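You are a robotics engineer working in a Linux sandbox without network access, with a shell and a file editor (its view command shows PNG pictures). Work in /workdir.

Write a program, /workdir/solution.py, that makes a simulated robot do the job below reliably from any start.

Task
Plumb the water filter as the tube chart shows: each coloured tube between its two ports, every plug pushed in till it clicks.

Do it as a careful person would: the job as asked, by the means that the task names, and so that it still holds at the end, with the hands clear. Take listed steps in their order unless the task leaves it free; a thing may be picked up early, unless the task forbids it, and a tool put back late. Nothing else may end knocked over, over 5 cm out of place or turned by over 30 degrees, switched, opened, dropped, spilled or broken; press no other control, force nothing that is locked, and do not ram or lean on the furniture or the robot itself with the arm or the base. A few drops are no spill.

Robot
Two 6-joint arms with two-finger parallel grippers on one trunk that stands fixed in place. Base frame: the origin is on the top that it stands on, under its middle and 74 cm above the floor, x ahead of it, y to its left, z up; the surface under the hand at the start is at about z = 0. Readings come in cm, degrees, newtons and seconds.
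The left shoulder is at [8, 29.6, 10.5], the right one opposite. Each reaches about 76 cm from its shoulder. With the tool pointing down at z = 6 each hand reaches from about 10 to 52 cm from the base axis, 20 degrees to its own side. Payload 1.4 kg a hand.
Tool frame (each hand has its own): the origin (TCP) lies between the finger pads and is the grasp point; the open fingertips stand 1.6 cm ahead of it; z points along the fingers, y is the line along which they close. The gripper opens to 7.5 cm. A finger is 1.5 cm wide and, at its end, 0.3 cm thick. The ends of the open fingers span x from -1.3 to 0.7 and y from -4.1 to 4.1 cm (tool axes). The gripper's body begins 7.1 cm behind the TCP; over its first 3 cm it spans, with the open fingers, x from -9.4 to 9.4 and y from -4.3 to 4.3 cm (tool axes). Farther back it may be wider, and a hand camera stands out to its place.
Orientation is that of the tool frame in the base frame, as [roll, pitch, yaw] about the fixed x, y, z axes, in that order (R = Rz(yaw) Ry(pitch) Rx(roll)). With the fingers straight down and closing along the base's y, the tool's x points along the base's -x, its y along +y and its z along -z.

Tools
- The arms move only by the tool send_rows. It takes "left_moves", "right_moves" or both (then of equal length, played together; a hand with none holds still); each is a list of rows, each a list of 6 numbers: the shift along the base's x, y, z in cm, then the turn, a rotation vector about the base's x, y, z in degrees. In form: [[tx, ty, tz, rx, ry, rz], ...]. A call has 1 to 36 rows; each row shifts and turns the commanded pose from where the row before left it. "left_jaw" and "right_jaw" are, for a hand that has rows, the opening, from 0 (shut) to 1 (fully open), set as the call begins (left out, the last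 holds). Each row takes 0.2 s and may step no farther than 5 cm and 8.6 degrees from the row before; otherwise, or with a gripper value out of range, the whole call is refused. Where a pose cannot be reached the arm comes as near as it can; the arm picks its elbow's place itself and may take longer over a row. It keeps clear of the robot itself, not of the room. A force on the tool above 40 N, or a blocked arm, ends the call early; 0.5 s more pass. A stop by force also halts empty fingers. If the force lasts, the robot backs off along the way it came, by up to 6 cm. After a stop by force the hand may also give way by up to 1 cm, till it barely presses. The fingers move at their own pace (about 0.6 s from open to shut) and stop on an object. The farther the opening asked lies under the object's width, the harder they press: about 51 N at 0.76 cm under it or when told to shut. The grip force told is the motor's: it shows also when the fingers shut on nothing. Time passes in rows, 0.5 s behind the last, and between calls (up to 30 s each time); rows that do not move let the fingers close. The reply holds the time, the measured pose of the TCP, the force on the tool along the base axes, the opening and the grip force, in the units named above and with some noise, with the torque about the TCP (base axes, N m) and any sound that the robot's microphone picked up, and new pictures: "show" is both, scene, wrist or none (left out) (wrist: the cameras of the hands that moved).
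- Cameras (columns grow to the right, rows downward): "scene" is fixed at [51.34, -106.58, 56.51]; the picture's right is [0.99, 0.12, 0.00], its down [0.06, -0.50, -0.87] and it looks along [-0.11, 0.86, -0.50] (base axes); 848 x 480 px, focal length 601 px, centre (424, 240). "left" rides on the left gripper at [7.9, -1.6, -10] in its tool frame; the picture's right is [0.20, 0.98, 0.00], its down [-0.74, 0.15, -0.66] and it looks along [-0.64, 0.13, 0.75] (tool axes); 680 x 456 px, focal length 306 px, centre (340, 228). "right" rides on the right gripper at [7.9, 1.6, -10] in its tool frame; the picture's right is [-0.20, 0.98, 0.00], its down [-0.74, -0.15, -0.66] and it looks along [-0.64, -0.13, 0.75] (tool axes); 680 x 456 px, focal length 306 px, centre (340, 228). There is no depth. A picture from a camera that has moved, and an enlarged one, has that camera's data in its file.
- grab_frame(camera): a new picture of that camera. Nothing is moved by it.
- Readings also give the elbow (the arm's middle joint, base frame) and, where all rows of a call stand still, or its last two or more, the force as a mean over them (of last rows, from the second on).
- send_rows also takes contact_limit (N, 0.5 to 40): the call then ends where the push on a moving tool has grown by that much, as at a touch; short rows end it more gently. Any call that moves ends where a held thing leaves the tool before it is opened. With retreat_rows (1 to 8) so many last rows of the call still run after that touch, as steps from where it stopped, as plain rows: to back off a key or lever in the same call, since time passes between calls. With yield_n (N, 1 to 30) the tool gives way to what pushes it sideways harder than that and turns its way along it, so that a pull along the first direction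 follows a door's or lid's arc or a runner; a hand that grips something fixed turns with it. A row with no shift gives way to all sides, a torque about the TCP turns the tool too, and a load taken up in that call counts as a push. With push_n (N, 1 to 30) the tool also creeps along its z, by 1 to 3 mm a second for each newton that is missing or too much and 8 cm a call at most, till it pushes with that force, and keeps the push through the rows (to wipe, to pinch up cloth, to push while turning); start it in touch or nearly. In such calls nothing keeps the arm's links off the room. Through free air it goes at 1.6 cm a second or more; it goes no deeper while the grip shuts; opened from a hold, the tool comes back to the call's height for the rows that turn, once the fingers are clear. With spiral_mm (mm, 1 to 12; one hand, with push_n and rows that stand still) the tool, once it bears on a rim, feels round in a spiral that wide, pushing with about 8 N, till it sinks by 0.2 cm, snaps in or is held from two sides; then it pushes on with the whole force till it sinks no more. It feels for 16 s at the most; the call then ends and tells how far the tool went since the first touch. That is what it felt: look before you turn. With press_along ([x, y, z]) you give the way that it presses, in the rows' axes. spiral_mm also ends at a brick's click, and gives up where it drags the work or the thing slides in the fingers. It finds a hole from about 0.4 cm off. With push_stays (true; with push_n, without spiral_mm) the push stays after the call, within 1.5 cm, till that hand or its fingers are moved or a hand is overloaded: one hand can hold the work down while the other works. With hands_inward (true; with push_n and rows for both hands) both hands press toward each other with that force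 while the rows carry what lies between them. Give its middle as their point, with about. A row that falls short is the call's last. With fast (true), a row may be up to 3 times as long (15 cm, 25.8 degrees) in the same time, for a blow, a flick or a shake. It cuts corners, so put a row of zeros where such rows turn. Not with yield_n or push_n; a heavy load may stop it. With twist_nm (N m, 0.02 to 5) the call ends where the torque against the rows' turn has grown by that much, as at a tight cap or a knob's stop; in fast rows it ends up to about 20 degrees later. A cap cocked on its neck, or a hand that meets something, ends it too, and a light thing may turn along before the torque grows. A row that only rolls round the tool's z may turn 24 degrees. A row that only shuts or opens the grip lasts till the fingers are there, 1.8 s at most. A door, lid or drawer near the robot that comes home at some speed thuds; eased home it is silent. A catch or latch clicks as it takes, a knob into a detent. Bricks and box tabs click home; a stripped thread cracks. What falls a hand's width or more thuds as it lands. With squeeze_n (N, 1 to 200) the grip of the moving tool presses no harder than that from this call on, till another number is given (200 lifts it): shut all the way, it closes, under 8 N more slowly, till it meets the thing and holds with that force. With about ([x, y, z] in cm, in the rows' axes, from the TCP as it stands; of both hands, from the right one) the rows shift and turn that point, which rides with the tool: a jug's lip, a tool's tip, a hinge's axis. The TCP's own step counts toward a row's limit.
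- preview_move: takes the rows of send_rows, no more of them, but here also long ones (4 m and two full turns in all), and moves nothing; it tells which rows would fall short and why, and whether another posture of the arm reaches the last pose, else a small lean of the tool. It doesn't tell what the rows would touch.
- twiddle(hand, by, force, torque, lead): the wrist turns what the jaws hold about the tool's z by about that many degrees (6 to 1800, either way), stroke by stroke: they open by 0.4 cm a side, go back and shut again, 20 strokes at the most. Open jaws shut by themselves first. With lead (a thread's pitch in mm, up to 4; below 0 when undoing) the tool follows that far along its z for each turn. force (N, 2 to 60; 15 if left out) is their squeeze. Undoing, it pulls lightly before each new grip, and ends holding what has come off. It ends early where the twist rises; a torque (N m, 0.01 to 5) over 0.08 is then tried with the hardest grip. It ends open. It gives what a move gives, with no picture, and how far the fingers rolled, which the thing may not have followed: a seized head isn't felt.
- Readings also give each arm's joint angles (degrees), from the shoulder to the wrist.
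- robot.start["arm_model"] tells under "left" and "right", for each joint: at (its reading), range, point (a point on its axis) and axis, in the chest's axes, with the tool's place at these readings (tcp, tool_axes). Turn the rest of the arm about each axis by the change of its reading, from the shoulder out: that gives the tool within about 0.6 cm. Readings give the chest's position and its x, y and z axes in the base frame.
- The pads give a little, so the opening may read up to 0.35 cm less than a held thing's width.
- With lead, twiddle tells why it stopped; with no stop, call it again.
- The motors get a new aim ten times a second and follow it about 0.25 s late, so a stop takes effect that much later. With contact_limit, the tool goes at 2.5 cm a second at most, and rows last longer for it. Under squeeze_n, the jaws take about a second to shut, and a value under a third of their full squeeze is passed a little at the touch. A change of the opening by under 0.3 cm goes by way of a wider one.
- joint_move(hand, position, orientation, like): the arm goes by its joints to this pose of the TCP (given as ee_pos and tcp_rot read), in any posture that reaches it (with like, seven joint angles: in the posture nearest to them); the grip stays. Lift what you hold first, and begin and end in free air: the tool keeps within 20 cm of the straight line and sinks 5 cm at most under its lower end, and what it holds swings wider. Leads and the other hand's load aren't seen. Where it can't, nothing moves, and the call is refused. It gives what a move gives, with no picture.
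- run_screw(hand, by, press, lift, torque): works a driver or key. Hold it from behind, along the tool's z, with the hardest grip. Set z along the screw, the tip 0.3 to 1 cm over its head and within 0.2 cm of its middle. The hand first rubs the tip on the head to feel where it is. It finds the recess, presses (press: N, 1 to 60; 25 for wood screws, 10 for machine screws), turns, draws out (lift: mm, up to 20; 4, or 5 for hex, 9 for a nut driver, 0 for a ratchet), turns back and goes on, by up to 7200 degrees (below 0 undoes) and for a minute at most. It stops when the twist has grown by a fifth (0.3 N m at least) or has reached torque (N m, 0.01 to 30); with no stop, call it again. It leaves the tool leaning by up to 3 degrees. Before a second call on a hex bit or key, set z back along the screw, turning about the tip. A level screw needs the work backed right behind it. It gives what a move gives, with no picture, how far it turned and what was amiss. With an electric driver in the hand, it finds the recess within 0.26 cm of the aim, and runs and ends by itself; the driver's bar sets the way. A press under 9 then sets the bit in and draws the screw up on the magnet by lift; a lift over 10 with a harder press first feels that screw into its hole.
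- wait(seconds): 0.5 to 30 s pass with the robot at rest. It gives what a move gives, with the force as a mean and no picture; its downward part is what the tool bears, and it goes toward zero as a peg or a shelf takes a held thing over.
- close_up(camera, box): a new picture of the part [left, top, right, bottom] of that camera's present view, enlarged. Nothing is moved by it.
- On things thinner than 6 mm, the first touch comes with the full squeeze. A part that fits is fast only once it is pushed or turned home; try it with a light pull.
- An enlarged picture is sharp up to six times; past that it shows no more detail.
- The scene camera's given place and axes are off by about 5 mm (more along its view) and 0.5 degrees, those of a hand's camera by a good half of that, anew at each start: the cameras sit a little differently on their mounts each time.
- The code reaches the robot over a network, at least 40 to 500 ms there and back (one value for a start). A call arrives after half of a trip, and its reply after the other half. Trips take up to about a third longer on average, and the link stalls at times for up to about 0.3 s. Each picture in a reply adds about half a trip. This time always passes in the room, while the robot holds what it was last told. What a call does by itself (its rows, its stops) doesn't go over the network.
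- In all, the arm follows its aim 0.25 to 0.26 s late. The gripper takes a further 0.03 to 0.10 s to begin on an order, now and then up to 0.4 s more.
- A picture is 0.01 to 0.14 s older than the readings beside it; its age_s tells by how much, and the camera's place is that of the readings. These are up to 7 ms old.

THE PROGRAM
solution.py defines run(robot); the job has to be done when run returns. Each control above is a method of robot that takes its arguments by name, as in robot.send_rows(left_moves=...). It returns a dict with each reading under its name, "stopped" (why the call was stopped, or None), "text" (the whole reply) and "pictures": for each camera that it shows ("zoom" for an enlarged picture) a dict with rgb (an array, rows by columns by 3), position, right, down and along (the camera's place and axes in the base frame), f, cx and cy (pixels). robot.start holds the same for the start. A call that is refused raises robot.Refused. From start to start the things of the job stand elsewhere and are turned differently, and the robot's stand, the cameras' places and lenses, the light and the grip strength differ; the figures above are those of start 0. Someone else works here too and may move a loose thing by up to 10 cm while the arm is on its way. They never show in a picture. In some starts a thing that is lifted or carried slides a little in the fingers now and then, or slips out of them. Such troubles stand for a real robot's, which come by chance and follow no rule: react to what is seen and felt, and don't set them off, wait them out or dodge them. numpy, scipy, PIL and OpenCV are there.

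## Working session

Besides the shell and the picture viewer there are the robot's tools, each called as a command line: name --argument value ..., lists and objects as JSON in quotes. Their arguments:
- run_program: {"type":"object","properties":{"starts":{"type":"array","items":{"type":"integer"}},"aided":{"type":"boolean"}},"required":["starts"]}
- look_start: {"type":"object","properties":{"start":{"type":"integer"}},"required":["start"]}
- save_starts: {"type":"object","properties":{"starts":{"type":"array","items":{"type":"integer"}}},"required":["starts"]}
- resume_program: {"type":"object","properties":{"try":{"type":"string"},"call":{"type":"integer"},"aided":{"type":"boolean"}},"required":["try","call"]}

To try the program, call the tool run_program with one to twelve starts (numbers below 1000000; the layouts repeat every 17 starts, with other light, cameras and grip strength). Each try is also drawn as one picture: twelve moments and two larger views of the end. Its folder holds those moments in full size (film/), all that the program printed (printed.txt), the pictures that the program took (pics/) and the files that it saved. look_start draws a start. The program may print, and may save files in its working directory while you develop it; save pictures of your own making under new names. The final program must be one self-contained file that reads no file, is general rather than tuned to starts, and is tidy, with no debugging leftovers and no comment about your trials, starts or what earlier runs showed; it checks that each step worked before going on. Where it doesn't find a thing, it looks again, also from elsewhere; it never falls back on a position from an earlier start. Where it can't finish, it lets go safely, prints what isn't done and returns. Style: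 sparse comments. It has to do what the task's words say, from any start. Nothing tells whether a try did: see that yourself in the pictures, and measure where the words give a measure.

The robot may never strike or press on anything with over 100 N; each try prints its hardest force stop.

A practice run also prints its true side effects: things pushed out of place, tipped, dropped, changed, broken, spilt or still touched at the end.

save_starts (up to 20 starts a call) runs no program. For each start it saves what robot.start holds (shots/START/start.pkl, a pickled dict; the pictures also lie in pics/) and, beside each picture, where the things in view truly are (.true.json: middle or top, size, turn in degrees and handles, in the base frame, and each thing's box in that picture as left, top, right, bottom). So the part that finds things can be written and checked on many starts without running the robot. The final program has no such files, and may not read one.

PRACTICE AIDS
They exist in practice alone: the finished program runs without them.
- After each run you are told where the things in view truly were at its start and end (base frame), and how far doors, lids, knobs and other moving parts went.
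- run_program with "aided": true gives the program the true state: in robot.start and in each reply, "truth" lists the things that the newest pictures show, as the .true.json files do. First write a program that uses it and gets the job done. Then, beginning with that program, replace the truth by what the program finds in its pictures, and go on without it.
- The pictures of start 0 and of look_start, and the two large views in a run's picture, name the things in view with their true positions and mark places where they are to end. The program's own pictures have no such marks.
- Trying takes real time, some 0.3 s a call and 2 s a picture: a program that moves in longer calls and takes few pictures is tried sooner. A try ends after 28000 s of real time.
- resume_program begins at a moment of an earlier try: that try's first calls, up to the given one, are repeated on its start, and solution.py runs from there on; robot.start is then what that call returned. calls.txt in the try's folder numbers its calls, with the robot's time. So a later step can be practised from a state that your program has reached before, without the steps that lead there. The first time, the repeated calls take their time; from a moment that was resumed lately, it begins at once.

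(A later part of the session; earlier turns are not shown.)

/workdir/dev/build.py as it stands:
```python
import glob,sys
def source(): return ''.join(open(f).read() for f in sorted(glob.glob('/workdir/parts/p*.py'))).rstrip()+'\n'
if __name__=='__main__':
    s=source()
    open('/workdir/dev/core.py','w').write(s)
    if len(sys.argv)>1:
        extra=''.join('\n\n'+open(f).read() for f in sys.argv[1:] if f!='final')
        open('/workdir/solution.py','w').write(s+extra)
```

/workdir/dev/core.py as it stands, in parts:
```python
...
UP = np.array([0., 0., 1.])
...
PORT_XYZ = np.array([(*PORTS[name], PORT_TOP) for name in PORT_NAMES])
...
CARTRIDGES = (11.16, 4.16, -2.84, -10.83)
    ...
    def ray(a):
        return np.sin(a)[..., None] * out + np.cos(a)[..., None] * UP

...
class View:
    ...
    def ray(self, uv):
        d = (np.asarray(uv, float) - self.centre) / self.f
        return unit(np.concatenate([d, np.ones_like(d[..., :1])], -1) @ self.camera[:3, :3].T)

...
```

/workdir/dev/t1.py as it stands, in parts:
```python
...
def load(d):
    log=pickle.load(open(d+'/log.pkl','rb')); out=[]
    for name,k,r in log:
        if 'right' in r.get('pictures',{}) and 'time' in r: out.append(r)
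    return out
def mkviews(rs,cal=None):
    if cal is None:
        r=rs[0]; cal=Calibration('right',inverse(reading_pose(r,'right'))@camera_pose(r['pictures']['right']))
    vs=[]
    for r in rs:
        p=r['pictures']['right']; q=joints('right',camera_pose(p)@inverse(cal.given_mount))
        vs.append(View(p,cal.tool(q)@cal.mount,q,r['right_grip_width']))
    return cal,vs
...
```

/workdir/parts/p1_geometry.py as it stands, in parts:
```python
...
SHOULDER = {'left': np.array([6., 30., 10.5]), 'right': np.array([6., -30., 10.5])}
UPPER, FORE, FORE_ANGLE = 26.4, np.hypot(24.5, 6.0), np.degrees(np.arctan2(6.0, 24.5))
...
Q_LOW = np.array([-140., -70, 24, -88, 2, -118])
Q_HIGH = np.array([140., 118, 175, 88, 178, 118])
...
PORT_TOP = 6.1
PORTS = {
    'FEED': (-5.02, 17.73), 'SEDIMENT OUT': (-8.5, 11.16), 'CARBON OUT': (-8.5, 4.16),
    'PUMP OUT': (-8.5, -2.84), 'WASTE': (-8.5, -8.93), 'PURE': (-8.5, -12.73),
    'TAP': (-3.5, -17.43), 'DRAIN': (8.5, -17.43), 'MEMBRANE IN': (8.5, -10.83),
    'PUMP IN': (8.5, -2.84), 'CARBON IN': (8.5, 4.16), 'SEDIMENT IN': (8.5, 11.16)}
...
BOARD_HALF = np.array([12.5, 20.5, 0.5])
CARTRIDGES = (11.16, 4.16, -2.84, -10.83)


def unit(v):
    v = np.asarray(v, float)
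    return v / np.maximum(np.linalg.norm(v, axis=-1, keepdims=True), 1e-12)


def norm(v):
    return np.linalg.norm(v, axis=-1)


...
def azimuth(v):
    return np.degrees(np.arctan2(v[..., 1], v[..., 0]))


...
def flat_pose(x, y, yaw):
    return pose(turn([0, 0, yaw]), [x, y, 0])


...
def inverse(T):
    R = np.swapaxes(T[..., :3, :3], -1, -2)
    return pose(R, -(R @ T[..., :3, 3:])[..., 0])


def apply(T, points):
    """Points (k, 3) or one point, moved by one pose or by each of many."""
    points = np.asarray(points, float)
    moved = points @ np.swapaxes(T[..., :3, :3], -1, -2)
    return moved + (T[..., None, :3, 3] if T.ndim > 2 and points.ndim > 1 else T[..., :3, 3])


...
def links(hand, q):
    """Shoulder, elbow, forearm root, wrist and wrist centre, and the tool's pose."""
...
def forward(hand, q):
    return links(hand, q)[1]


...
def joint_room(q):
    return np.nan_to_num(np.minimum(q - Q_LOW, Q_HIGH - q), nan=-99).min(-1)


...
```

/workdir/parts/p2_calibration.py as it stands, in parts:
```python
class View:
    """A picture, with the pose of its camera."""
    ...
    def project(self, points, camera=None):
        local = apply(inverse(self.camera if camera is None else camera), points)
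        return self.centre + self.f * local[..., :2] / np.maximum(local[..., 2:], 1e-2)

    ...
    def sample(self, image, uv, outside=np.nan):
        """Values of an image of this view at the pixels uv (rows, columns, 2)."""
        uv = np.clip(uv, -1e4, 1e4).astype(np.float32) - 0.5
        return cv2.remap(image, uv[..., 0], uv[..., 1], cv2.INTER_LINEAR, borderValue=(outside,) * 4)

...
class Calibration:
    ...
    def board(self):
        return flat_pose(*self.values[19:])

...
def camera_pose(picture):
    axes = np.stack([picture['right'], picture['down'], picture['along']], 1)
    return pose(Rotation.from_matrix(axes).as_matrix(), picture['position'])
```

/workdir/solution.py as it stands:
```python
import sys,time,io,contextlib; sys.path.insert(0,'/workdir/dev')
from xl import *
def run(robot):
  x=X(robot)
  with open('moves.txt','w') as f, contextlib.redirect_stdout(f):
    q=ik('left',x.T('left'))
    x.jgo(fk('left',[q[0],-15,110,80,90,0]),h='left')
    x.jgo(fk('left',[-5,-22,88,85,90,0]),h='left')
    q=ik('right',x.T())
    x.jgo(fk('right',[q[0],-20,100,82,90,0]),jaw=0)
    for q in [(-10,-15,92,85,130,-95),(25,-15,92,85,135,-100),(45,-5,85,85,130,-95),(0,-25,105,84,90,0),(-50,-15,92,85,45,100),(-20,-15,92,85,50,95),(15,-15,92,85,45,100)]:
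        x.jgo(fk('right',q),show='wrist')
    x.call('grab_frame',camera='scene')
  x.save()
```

View /workdir/pics/b.png

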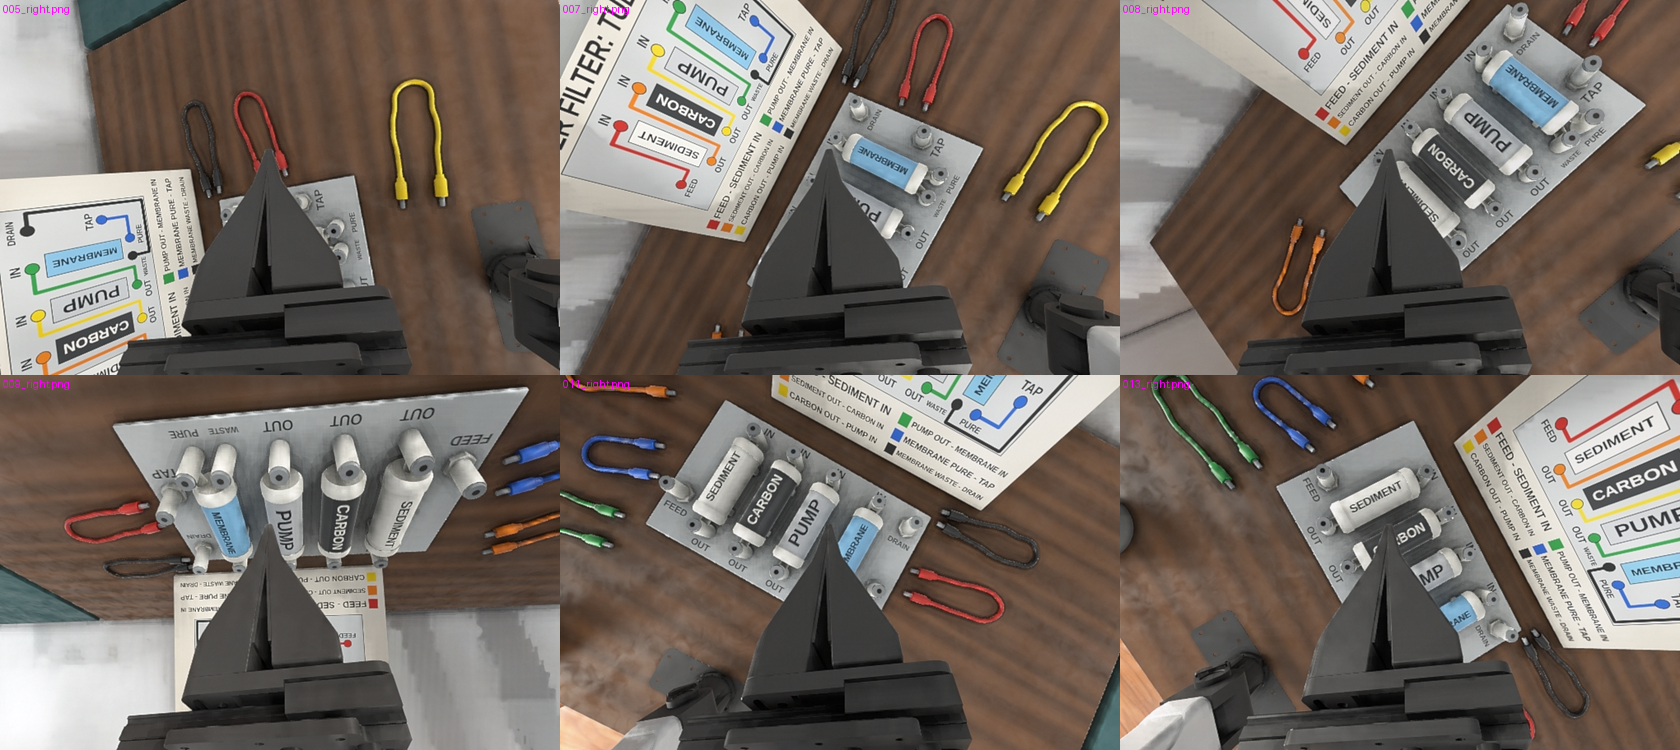

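View /workdir/pics/a.png

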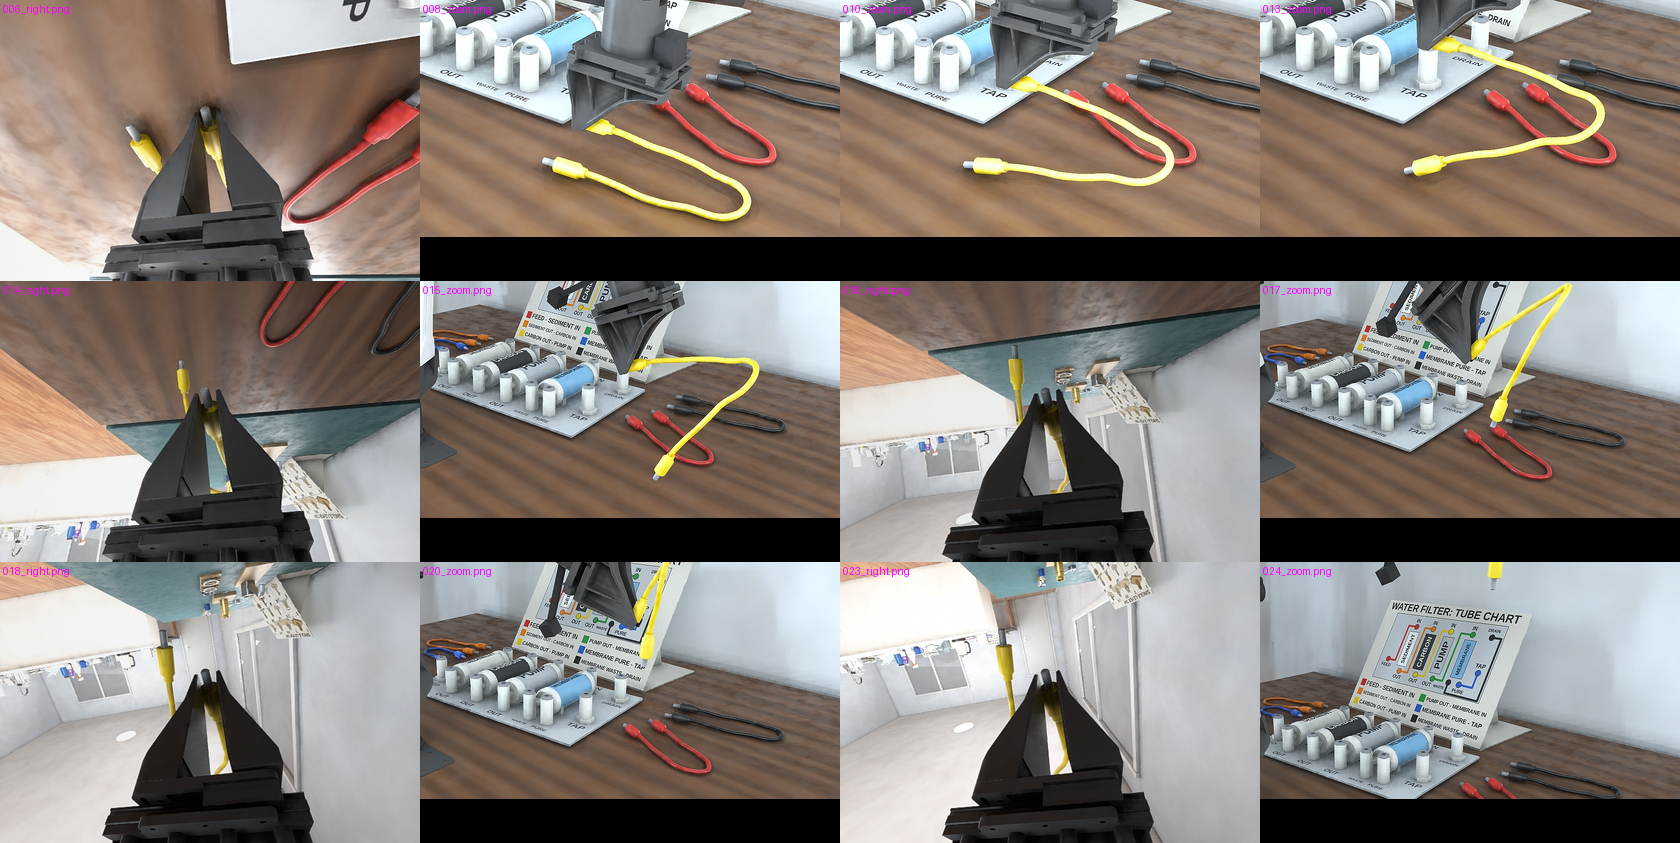

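```bash
cd /workdir/dev; cat > t4.py <<'EOF'
from t1 import *
import json
cals=pickle.load(open('cals.pkl','rb'))
# chart: plane fit from two starts' pixel lists with the same layout of dots
def V(s,k):
    d,cal=cals[s]; _,vs=mkviews(load(d),cal); return cal,vs
cal,vs=V(12,0)
B=cal.board
# triangulate chart dots in start 12 by colour blobs is hard; draw rectified planes instead
out=[]
for k in (0,1,5):
    v=vs[k]
    out.append(cv2.resize(v.rgb[...,::-1],None,fx=1,fy=1))
cv2.imwrite('../pics/a.png',np.hstack(out))
print(B)
for s in range(17):
    seen={}
    for c in ('scene','left','right'):
        for t in json.load(open(f'../shots/{s}/pics/000_{c}.true.json'))['things']:
            if 'tube' not in t['name'] or 'chart' in t['name']: seen[t['name']]=t
    print(s,[(n,{k:v for k,v in t.items() if k not in('box','name')}) for n,t in seen.items()])
EOF
python3 t4.py | cut -c1-420
```

```text
[[  1.     0.05   0.    35.86]
 [ -0.05   1.    -0.   -29.15]
 [ -0.     0.     1.     0.  ]
 [  0.     0.     0.     1.  ]]
0 []
1 []
2 [('water filter unit', {'centre': [33.9, -26.4, 3.0], 'size': [41.0, 25.0, 6.1], 'yaw': -94.0, 'tilt': 0, 'foot_top_z': [0.0, 6.1]})]
3 []
4 []
5 []
6 []
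7 []
8 []
9 []
10 []
11 []
12 []
13 []
14 []
15 []
16 []
```

View /workdir/pics/a.png

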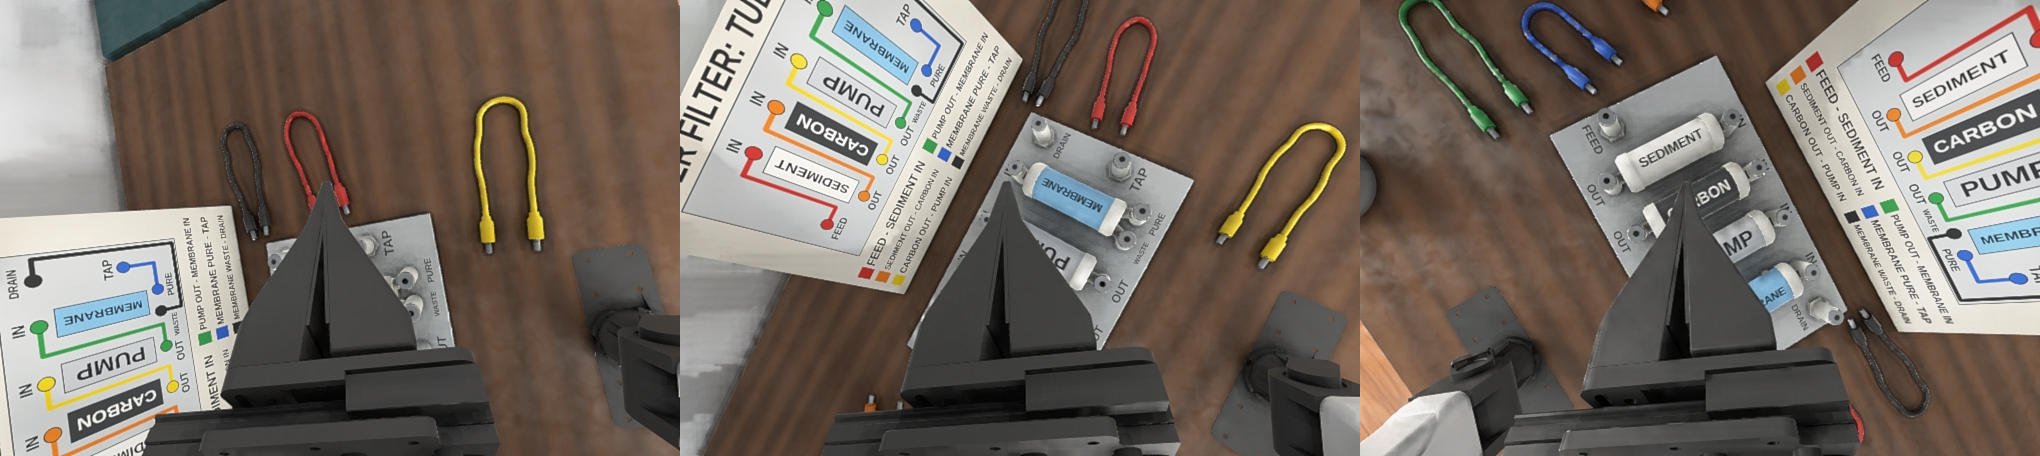

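```bash
cd /workdir/dev; cat > t4.py <<'EOF'
from t1 import *
cals=pickle.load(open('cals.pkl','rb'))
def V(s):
    d,cal=cals[s]; _,vs=mkviews(load(d),cal); return cal,vs
cal,vs=V(12); B=cal.board
def tri(obs):
    A=np.zeros((3,3));b=np.zeros(3)
    for k,uv in obs.items():
        d=vs[k].ray(np.array(uv)+.5); M=np.eye(3)-np.outer(d,d); A+=M; b+=M@vs[k].camera[:3,3]
    return np.linalg.solve(A,b)
O=dict(PI={0:(45,385),1:(118,61)},MI={0:(39,327),1:(144,8)},CI={0:(52,435),1:(96,107)},PO={0:(166,345),1:(221,122),5:(577,198)},CO={0:(172,386),1:(202,159),5:(555,157)},WA={0:(161,310),1:(237,91),5:(594,233)},PU={0:(159,289),1:(246,70),5:(605,255)},TAP={0:(123,267),1:(236,25),5:(657,278)},FEED={1:(148,224),5:(537,59)},SO={1:(184,196),5:(534,115)},BL={1:(224,293),5:(406,78)},BR={0:(232,207),1:(342,58),5:(563,332)})
P={k:tri(o) for k,o in O.items()}
for k in P: print(k,apply(inverse(B),P[k]))
X=np.array(list(P.values())); c=X.mean(0); n=np.linalg.svd(X-c)[2][2]; n*=np.sign(n[2]); print('n',n,np.degrees(np.arcsin(n[2])),(X-c)@n)
u=unit(P['BR']-P['BL']); u[2]=0; u=unit(np.cross(UP,n)); w=np.cross(n,u); o=(P['BL']+P['BR'])/2; o-=n*((o-c)@n)
for k in P: print(k,(P[k]-o)@u,(P[k]-o)@w)
print('o',o,apply(inverse(B),o),azimuth(-n))
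a,b=np.meshgrid(np.arange(-22,22,.06),np.arange(34,-2,-.06))
pts=o+a[...,None]*u+b[...,None]*w
ims=[vs[k].sample(vs[k].rgb,vs[k].project(pts),0)[...,::-1] for k in (0,1)]
sc=pickle.load(open('../shots/12/start.pkl','rb'))['pictures']['scene']; v=View(sc,camera_pose(sc)); ims.append(v.sample(v.rgb,v.project(pts),0)[...,::-1])
cv2.imwrite('../pics/a.png',np.hstack(ims))
EOF
python3 t4.py
```

```text
PI [29.41 -8.46 21.3 ]
MI [ 29.83 -14.69  21.1 ]
CI [29.38 -3.1  21.18]
PO [23.86 -8.73 10.91]
CO [23.71 -3.26 10.9 ]
WA [ 24.03 -13.42  10.79]
PU [ 24.   -16.33  10.9 ]
TAP [ 25.86 -19.97  13.85]
FEED [24.68  7.31 12.99]
SO [23.3   2.16 11.19]
BL [19.41 15.98 -3.07]
BR [ 17.97 -26.91   2.7 ]
n [-0.89  0.09  0.46] 27.092751140735253 [-0.09 -0.81  0.09  0.09  0.45 -0.29 -0.33 -0.79  0.96  1.16 -1.31  0.87]
PI 2.5061651979792985 24.06256783412481
MI 8.708355665921344 24.203190085907963
CI -2.846619822017714 23.834721415008165
PO 3.0266908697537738 12.291796542963455
CO -2.43442494285578 12.109766141634351
WA 7.7037337281279195 12.361840507879633
PU 10.61299831973901 12.506510421073148
TAP 14.165952616444594 16.05403802487324
FEED -13.03721528277379 14.18738341916783
SO -7.824999548769816 12.069544879985665
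BL -21.454254176423447 -2.681657886774635
BR 21.454254176423458 2.681657886774638
o [ 54.03 -35.59  -0.08] [18.49 -5.46 -0.08] -5.681409584401565
```

View /workdir/pics/a.png

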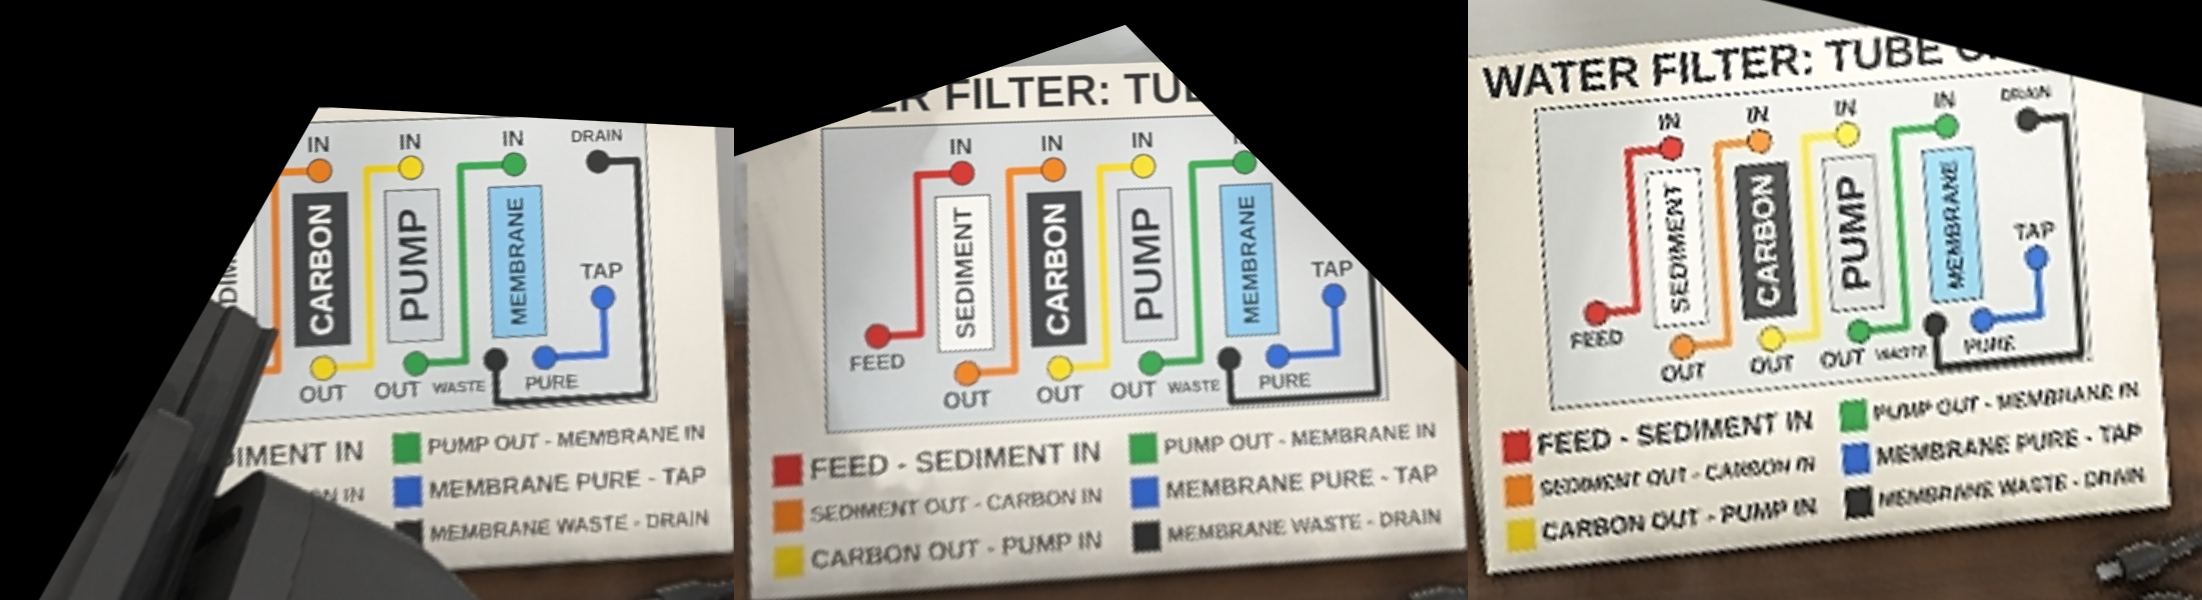

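```bash
cd /workdir/dev; cat > t4.py <<'EOF'
from t1 import *
cals=pickle.load(open('cals.pkl','rb'))
def V(s):
    d,cal=cals[s]; _,vs=mkviews(load(d),cal); return cal,vs
N=dict(zip('FEED SO CO PO WA PU TAP DR MI PI CI SI'.split(),range(12)))
O={12:dict(PI={0:(45,385),1:(118,61)},MI={0:(39,327),1:(144,8)},CI={0:(52,435),1:(96,107)},PO={0:(166,345),1:(221,122),5:(577,198)},CO={0:(172,386),1:(202,159),5:(555,157)},WA={0:(161,310),1:(237,91),5:(594,233)},PU={0:(159,289),1:(246,70),5:(605,255)},TAP={0:(123,267),1:(236,25),5:(657,278)},FEED={1:(148,224),5:(537,59)},SO={1:(184,196),5:(534,115)},BL={1:(224,293),5:(406,78)},BR={0:(232,207),1:(342,58),5:(563,332)}),
13:{k:{2:v} for k,v in dict(TR=(12,69),TL=(48,436),BR=(266,106),DR=(89,137),MI=(93,180),PI=(98,229),CI=(103,272),SI=(107,315),FEED=(191,335),SO=(206,296),CO=(202,259),PO=(199,222),WA=(197,190),PU=(195,171),TAP=(166,143)).items()},
9:{k:{3:v} for k,v in dict(BR=(241,78),DR=(34,82),MI=(37,131),PI=(41,190),CI=(45,242),SI=(49,295),FEED=(155,321),SO=(174,276),CO=(170,234),PO=(167,193),WA=(164,157),PU=(162,134),TAP=(129,101)).items()}}
D={s:V(s) for s in O}
def res(v):
    s1,s2,u0,w0,lean,hw,H,z0=v[:8]; out=[]
    for i,s in enumerate(O):
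        cal,vs=D[s]; F=cal.board@flat_pose(*v[8+3*i:11+3*i])
        for k,o in O[s].items():
            if k in N: u,w=s1*PORT_XYZ[N[k],1]+u0,s2*PORT_XYZ[N[k],0]+w0
            else: u,w=(hw if k[1]=='L' else -hw),(H if k[0]=='T' else 0)
            p=apply(F,[w*np.sin(np.radians(lean)),u,z0+w*np.cos(np.radians(lean))])
            for j,uv in o.items(): out.append(vs[j].project(p)-np.array(uv)-.5)
    return np.r_[np.concatenate(out),(z0-.1)*10]
f=least_squares(res,[.7,.7,0,17,25,18,29,0]+[17,0,0]*3); print(f.x,np.abs(f.fun).max(),f.fun.std())
print(f.fun[:-1].reshape(-1,2).T)
EOF
python3 t4.py
```

```text
[ 0.78  0.7  -0.09 17.55 29.61 21.34 29.75  0.49 18.38 -6.64  2.18 17.15 -0.68 -2.02 20.43 -6.98 -1.75] 19.421614875817568 2.150871174668697
[[  0.27  -0.17  -1.33  -0.67   0.08  -0.42  -0.4   -1.22  -1.54   0.19  -0.12  -0.84  -1.05  -1.6   -0.38  -2.52  -0.83  -0.21  -1.28  -1.85   1.48  -0.21  -3.07   0.03  -1.6   -2.42   0.65  -6.99
   -3.57 -19.42   0.36   0.48  -2.6    0.62   0.48   0.12  -0.83  -0.8    0.2   -0.04   0.74   0.5   -0.33  -0.1   -0.21  -2.27   0.47   0.65   0.53  -0.04  -0.58   0.16  -0.68   0.19   0.07   0.38
    0.71   0.21]
 [ -2.11   0.07  -1.01   0.01  -1.06   0.36  -0.94   0.14  -0.32  -1.12  -0.03  -0.29  -0.86  -0.98  -0.37  -1.37  -0.07  -0.88  -0.95  -0.16  -1.06   0.33   0.98  -0.33  -0.15   0.5    2.52  -3.09
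   -3.06  -1.2   -3.04   0.97   0.34   1.09  -0.72  -0.1    0.16   0.21  -0.21   0.05   0.45   0.7    0.6   -0.48   0.66  -0.8    0.13  -0.45  -0.36  -0.16  -0.55  -0.39   0.39   0.66   0.19   0.31
    1.03   0.23]]
```

```bash
cd /workdir/dev; sed -i 's/f=least_squares(res,\[.7,.7,0,17,25,18,29,0\]+\[17,0,0\]\*3)/f=least_squares(res,[.7,.7,0,17,25,18,29,0]+[17,0,0]*3,loss="cauchy")/; s/^print(f.fun.*//' t4.py; python3 t4.py; cat > t5.py <<'EOF'
from t1 import *
cals=pickle.load(open('cals.pkl','rb'))
d,cal=cals[12]; _,vs=mkviews(load(d),cal); B=cal.board
ims=[]
for k in (2,3,4):
    v=vs[k]; im=cv2.resize(v.rgb[...,::-1].copy(),None,fx=2,fy=2,interpolation=cv2.INTER_CUBIC)
    a=np.linspace(0,2*np.pi,40)
    for y in CARTRIDGES:
        for x in (-6.3,6.3):
            P=apply(B,np.stack([x+0*a,y+2.4*np.cos(a),2.9+2.4*np.sin(a)],1)); cv2.polylines(im,[(v.project(P)*2*8).astype(np.int32)],True,(0,0,255),1,cv2.LINE_AA,3)
    for z,c in((0,(0,255,0)),):
        P=np.stack([5.5*np.cos(a),5.5*np.sin(a),0*a+z],1); cv2.polylines(im,[(v.project(P)*2*8).astype(np.int32)],True,c,1,cv2.LINE_AA,3)
    ims.append(im[0:600,150:1000])
cv2.imwrite('../pics/a.png',np.hstack(ims))
EOF
python3 t5.py; cp ../pics/a.png ../pics/b.png; python3 - <<'EOF'
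import cv2,numpy as np
a=cv2.imread('/workdir/runs/005_start16/pics/018_right.png')[60:300,220:420]
b=cv2.imread('/workdir/runs/005_start16/pics/008_zoom.png')[240:420,200:480]
c=cv2.imread('/workdir/runs/005_start16/pics/003_right.png')
cv2.imwrite('/workdir/pics/a.png',np.hstack([cv2.resize(x,(int(x.shape[1]*600/x.shape[0]),600),interpolation=cv2.INTER_CUBIC) for x in (a,b,c)]))
EOF
```

```text
[ 0.78  0.69  0.05 18.06 29.08 21.16 30.17  0.18 17.97 -6.65  1.43 16.71 -0.86 -1.91 20.04 -7.14 -1.34] 25.103177112624735 2.4621161913966527
```

View /workdir/pics/b.png

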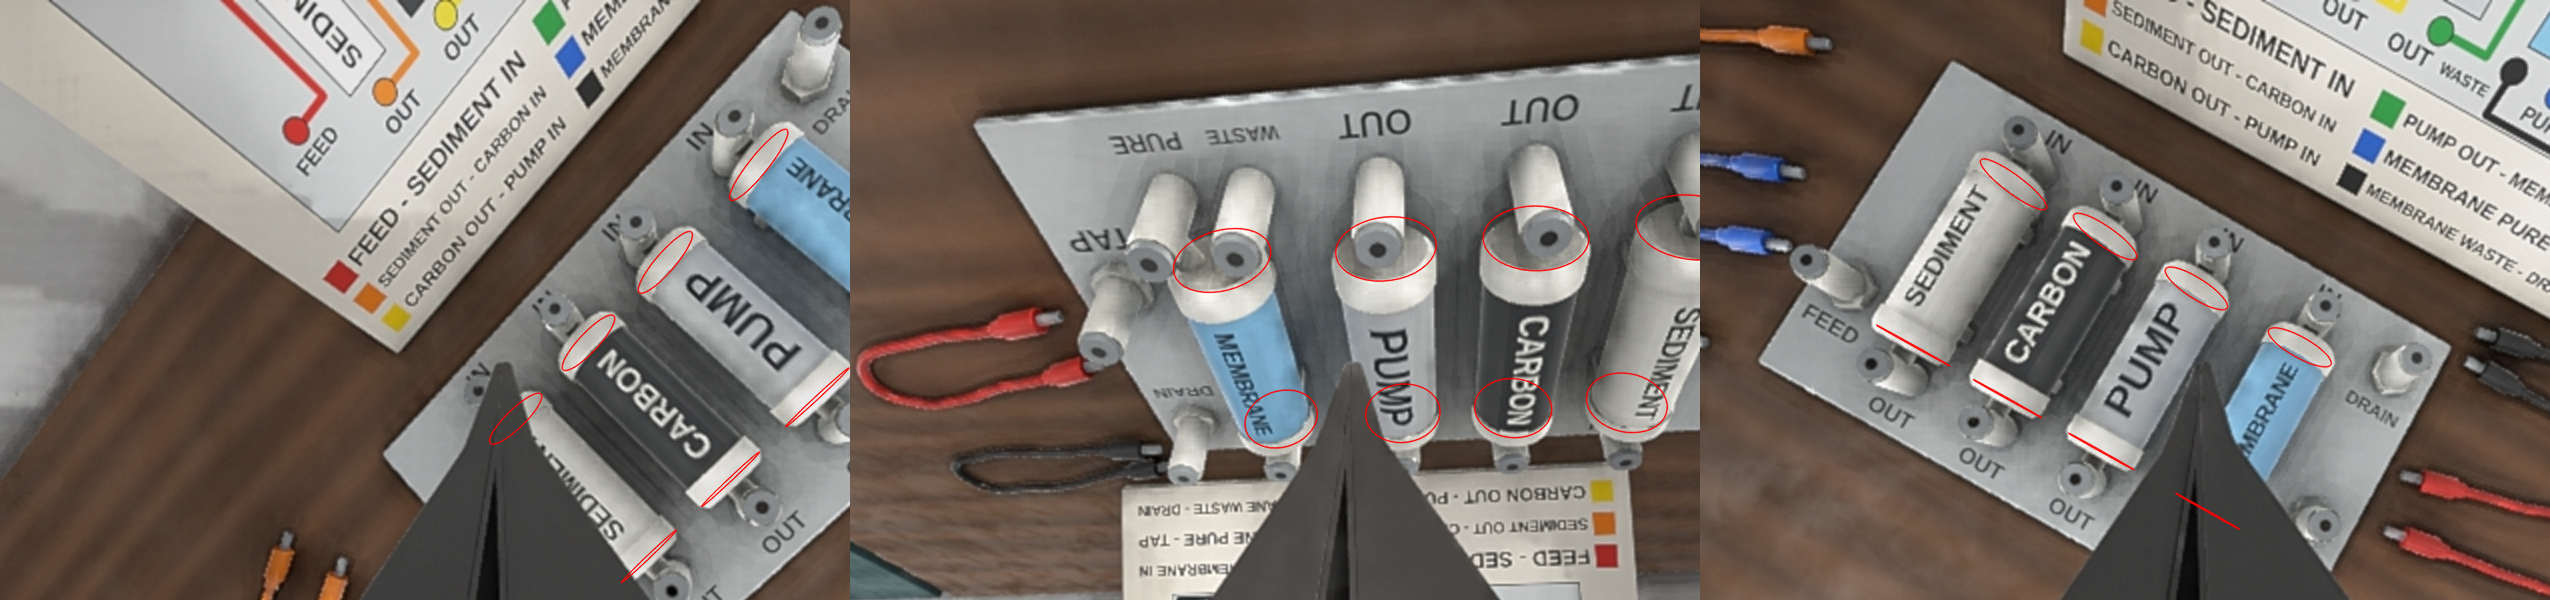

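View /workdir/pics/a.png

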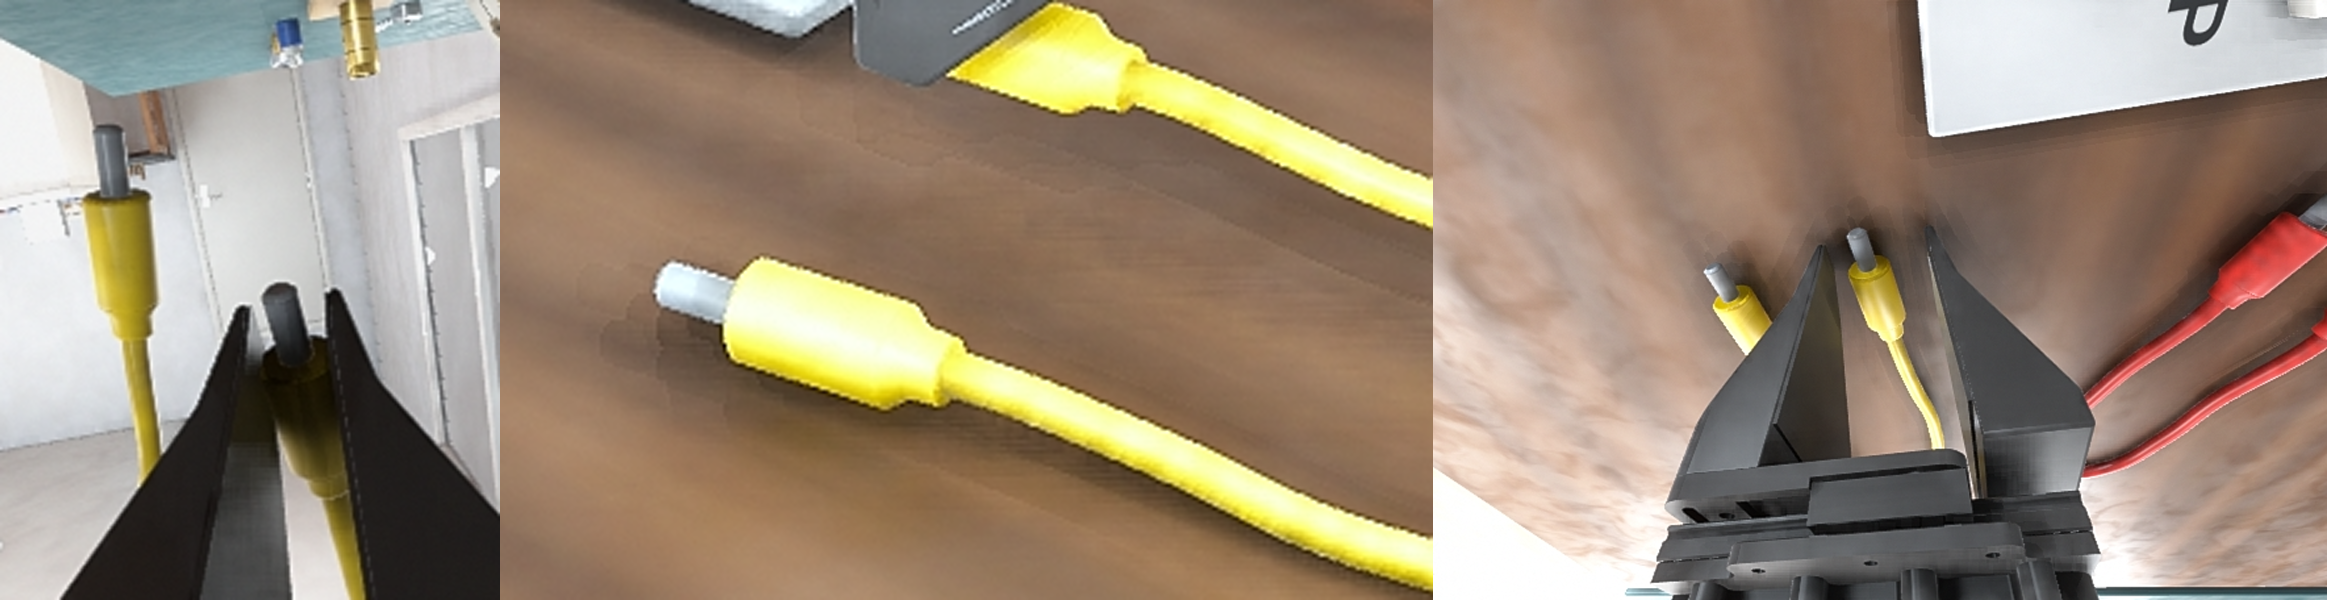

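```bash
cd /workdir
cat > parts/p3_room.py <<'EOF'
def finger_spheres(gap):
    """Spheres (x, y, z, radius, margin) that fill the two fingers, in the tool's axes."""
    spots = [(0.15, 1.25, 0.35), (0.35, 0.4, 0.4), (-0.8, 0.45, 0.4), (0.25, -0.7, 0.5), (-1.3, -0.7, 0.5)]
    spots += [(x, -2.0, 0.7) for x in (0.05, -1.1, -2.1)] + [(x, -3.7, 1.0) for x in (-0.2, -1.8, -3.4)]
    spots += [(x, -5.8, 1.3) for x in (-0.5, -2.5, -4.4, -6.2, -8.0)]
    return np.array([(x, side * (gap / 2 + r - 0.1), z, r, 0.4 * r - 0.14) for x, z, r in spots for side in (-1, 1)])


HAND = np.array([(x, y, -8.4, 1.6, 0.4) for x in (-0.6, -3.1, -5.5, -7.9) for y in (-3, -1, 1, 3)]
                + [(-4.4, 0, z, 3.2, 0.5) for z in (-11, -13.8, -16.6)]
                + [(x, 0.8, -12, 0.7, 0.2) for x in (0.5, 2, 3.5, 5, 6.5)] + [(8.6, 1.6, -11, 2.0, 0.3)])


def body_spheres(hand, q, tool, gap):
    """Centres, radii and margins of spheres that fill the hand and the arm."""
    (shoulder, elbow, root, wrist, centre, outward), _ = links(hand, q)
    fixed = np.concatenate([finger_spheres(gap), HAND])
    arm = [centre - 6.4 * outward, centre - 3.2 * outward, (wrist + centre) / 2 - 4 * outward, elbow, root]
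    arm += [wrist + k * (root - wrist) for k in (0, 0.2, 0.4, 0.6, 0.8)]
    arm += [elbow + k * (shoulder - elbow) for k in (0.2, 0.4)]
    return (np.concatenate([apply(tool, fixed[:, :3]), np.stack(arm, -2)], -2),
            np.r_[fixed[:, 3], [3.3] * len(arm)], np.r_[fixed[:, 4], [0.8] * len(arm)])


def segment_distance(points, a, b):
    """Distances from points (n, 3) to segments from a to b (m, 3)."""
    points, a, d = (np.asarray(v, np.float32) for v in (points, a, b - a))
    length = np.maximum((d * d).sum(1), 1e-6)
    along = points @ d.T - (a * d).sum(1)
    t = np.clip(along / length, 0, 1)
    square = (points * points).sum(1)[:, None] - 2 * points @ a.T + (a * a).sum(1) + t * (t * length - 2 * along)
    return np.sqrt(np.maximum(square, 0))


def rods(line, radius):
    """A polyline as rows of (start, end, radius)."""
    line = np.asarray(line, float)
    return np.c_[line[:-1], line[1:], np.broadcast_to(radius, len(line) - 1)]


class Room:
    """What the right arm has to keep clear of."""

    def __init__(self, cal, parked):
        self.cal, self.chart = cal, None
        centres, radii, _ = body_spheres('left', parked, forward('left', parked), 0)
        keep = radii > 1.5
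        self.robot = np.concatenate([
            np.c_[centres, centres, radii + 1][keep][12:], rods([(0, 0, 0), (0, 0, 4)], 5.5),
            rods([(0, 0, 0), (0, 0, 90)], 3.5), rods([(6, 30, 0), (6, 30, 22)], 6),
            rods([(4, -38.5, 0), (4, -21.5, 0)], 3), rods([(8, -38.5, 0), (8, -21.5, 0)], 2.4)])
        self.tubes = {}

    def filter_rods(self):
        board = self.cal.board
        parts = [rods(apply(board, [(x, y, 0), (x, y, PORT_TOP - 1.1)]), 1.15) for x, y in PORTS.values()]
        parts += [rods(apply(board, [(-4.9, y, 2.9), (4.9, y, 2.9)]), 2.5) for y in CARTRIDGES]
        return np.concatenate(parts)

    def distance(self, points, ignore=()):
        """How far each point is from the nearest thing."""
        flat = points.reshape(-1, 3)
        parts = np.concatenate([self.robot, self.filter_rods()]
                               + [v for name, v in self.tubes.items() if name not in ignore])
        out = (segment_distance(flat, parts[:, :3], parts[:, 3:6]) - parts[:, 6].astype(np.float32)).min(1)
        local = apply(inverse(self.cal.board), flat)
        out = np.minimum(out, np.minimum(flat[:, 2], (abs(local) - BOARD_HALF).max(1)))
        if self.chart is not None:
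            x, y, z = apply(inverse(self.chart), flat).T
            lean = np.radians(CHART_LEAN)
            face = z * np.sin(lean) - x * np.cos(lean)
            top = z - CHART_HEIGHT * np.cos(lean)
            out = np.minimum(out, np.maximum(np.maximum(face, top), abs(y) - CHART_HALF) - 0.5)
            out = np.minimum(out, 14 - x)
        return out.reshape(points.shape[:-1])

    def clearance(self, q, gap, ignore=(), load=None):
        """The least room, beyond the margins, around the arm in each of the postures q."""
        q = np.atleast_2d(q)
        out = np.full(len(q), -9.0)
        valid = joint_room(q) > 3
        for part in np.array_split(np.flatnonzero(valid), 1 + valid.sum() // 40) if valid.any() else ():
            tool = self.cal.tool(q[part])
            centres, radii, margins = body_spheres('right', q[part], tool, gap)
            room = self.distance(centres, ignore) - radii - margins
            shoulder, elbow = links('right', q[part])[0][:2]
            hand = centres[:, :-9]
            upper = (elbow - shoulder)[:, None]
            t = np.clip(((hand - shoulder[:, None]) * upper).sum(-1) / UPPER ** 2, 0, 1)
            own = np.minimum(norm(hand - shoulder[:, None] - t[..., None] * upper) - 3.5,
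                             np.maximum(norm(hand[..., :2] - SHOULDER['right'][:2]) - 5.5, hand[..., 2] - 14))
            out[part] = np.minimum(room.min(1), (own - radii[:-9]).min(1))
            if load is not None:
                out[part] = np.minimum(out[part], self.distance(load(tool), ignore).min(1) - 1)
        return out

    def route(self, start, goal, gap, ignore=(), load=None):
        """Postures from start to goal, joined by free straight lines in the joints; or None."""
        ends = np.array([start, goal])
        least = self.clearance(ends, gap, ignore, load) - 0.3
        if least[0] < -5:
            least[0] = -10

        def free(a, b):
            q = joint_line(a, b, 3.0)
            wanted = np.minimum(2.0, (least + 0.06 * np.maximum(abs(q[:, None] - ends).max(2) - 6, 0)).min(1))
            return all((self.clearance(q[k::4], gap, ignore, load) >= wanted[k::4]).all() for k in (2, 0, 1, 3))

        if free(start, goal):
            return [start, goal]
        rng = np.random.default_rng(0)
        mix = rng.choice([0, 0.5, 1], (300, 1)) + rng.normal(0, 0.25, (300, 6))
        vias = start + np.clip(mix, 0, 1) * (goal - start) + rng.normal(0, 1, (300, 6)) * [12, 15, 15, 15, 15, 15]
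        vias = np.clip(vias - [0, 12, 8, 0, 0, 0], Q_LOW + 5, Q_HIGH - 5)
        vias = vias[self.clearance(vias, gap, ignore, load) > 2]
        vias = vias[np.argsort(norm(vias - start) + norm(vias - goal))[:80]]
        first, last = [], []
        for via in vias:
            leaves, arrives = free(start, via), free(via, goal)
            if leaves and arrives:
                return [start, via, goal]
            for a, b in [(via, b) for b in last[:4] if leaves] + [(a, via) for a in first[:4] if arrives]:
                if free(a, b):
                    return [start, a, b, goal]
            first += [via] * leaves
            last += [via] * arrives
        return None


def joint_line(a, b, step):
    return np.linspace(a, b, 2 + int(abs(b - a).max() / step))


EOF
python3 - <<'EOF'
import re
s=open('/workdir/parts/p1_geometry.py').read()
s=s.replace("CARTRIDGES = (11.16, 4.16, -2.84, -10.83)\n","""CARTRIDGES = (11.16, 4.16, -2.84, -10.83)

# The chart, in its own frame: origin under the middle of its lower edge
CHART_HALF, CHART_HEIGHT, CHART_LEAN = 21.2, 30.2, 29.0
""")
open('/workdir/parts/p1_geometry.py','w').write(s)
EOF
cd dev; python3 build.py; cat > truth.py <<'EOF'
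from core import *
import json,glob,pickle,re
def things(s):
    out=[]
    for c in ('scene','left','right'):
        for t in json.load(open(f'/workdir/shots/{s}/pics/000_{c}.true.json'))['things']:
            if not any(u['name']==t['name'] and u['centre']==t['centre'] for u in out): out.append(t)
    return out
if __name__=='__main__':
  cals=pickle.load(open('cals.pkl','rb'))
  for s in range(17):
    T=things(s); print(s, cals[s][1].values[19:].round(0) if s in cals else None, {c:sum(t['name']==c+' tube plug' for t in T) for c in 'red orange yellow green black blue'.split()})
EOF
python3 truth.py; ls ../runs/008_start12 ../runs/007_start0
```

```text
0 [ 28. -25.  44.] {'red': 2, 'orange': 2, 'yellow': 2, 'green': 1, 'black': 2, 'blue': 2}
1 [ 39. -28.  -9.] {'red': 2, 'orange': 2, 'yellow': 2, 'green': 2, 'black': 0, 'blue': 2}
2 [ 34. -26.  -3.] {'red': 2, 'orange': 2, 'yellow': 2, 'green': 0, 'black': 2, 'blue': 1}
3 [ 35. -17.  41.] {'red': 2, 'orange': 2, 'yellow': 2, 'green': 2, 'black': 0, 'blue': 2}
4 None {'red': 2, 'orange': 2, 'yellow': 2, 'green': 2, 'black': 0, 'blue': 2}
5 [ 34. -29.  -5.] {'red': 2, 'orange': 2, 'yellow': 2, 'green': 1, 'black': 2, 'blue': 1}
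6 [ 43. -13.  47.] {'red': 2, 'orange': 2, 'yellow': 2, 'green': 2, 'black': 0, 'blue': 2}
7 None {'red': 2, 'orange': 2, 'yellow': 2, 'green': 2, 'black': 0, 'blue': 2}
8 None {'red': 2, 'orange': 2, 'yellow': 2, 'green': 2, 'black': 0, 'blue': 2}
9 [ 35. -18.  48.] {'red': 2, 'orange': 2, 'yellow': 2, 'green': 1, 'black': 2, 'blue': 1}
10 [ 36. -29.   3.] {'red': 2, 'orange': 2, 'yellow': 2, 'green': 0, 'black': 2, 'blue': 2}
11 [ 37. -16.  45.] {'red': 2, 'orange': 2, 'yellow': 2, 'green': 2, 'black': 1, 'blue': 1}
12 [ 36. -29.  -3.] {'red': 2, 'orange': 2, 'yellow': 1, 'green': 2, 'black': 1, 'blue': 2}
13 [ 43. -13.  45.] {'red': 2, 'orange': 2, 'yellow': 2, 'green': 2, 'black': 0, 'blue': 2}
14 None {'red': 2, 'orange': 2, 'yellow': 2, 'green': 2, 'black': 0, 'blue': 2}
15 None {'red': 2, 'orange': 2, 'yellow': 2, 'green': 2, 'black': 0, 'blue': 2}
16 None {'red': 2, 'orange': 2, 'yellow': 2, 'green': 1, 'black': 2, 'blue': 1}
../runs/007_start0:
calls.txt
film
film.png
log.pkl
moves.txt
pics
printed.txt
solution.py

../runs/008_start12:
calls.txt
film
film.png
log.pkl
moves.txt
pics
printed.txt
solution.py
```

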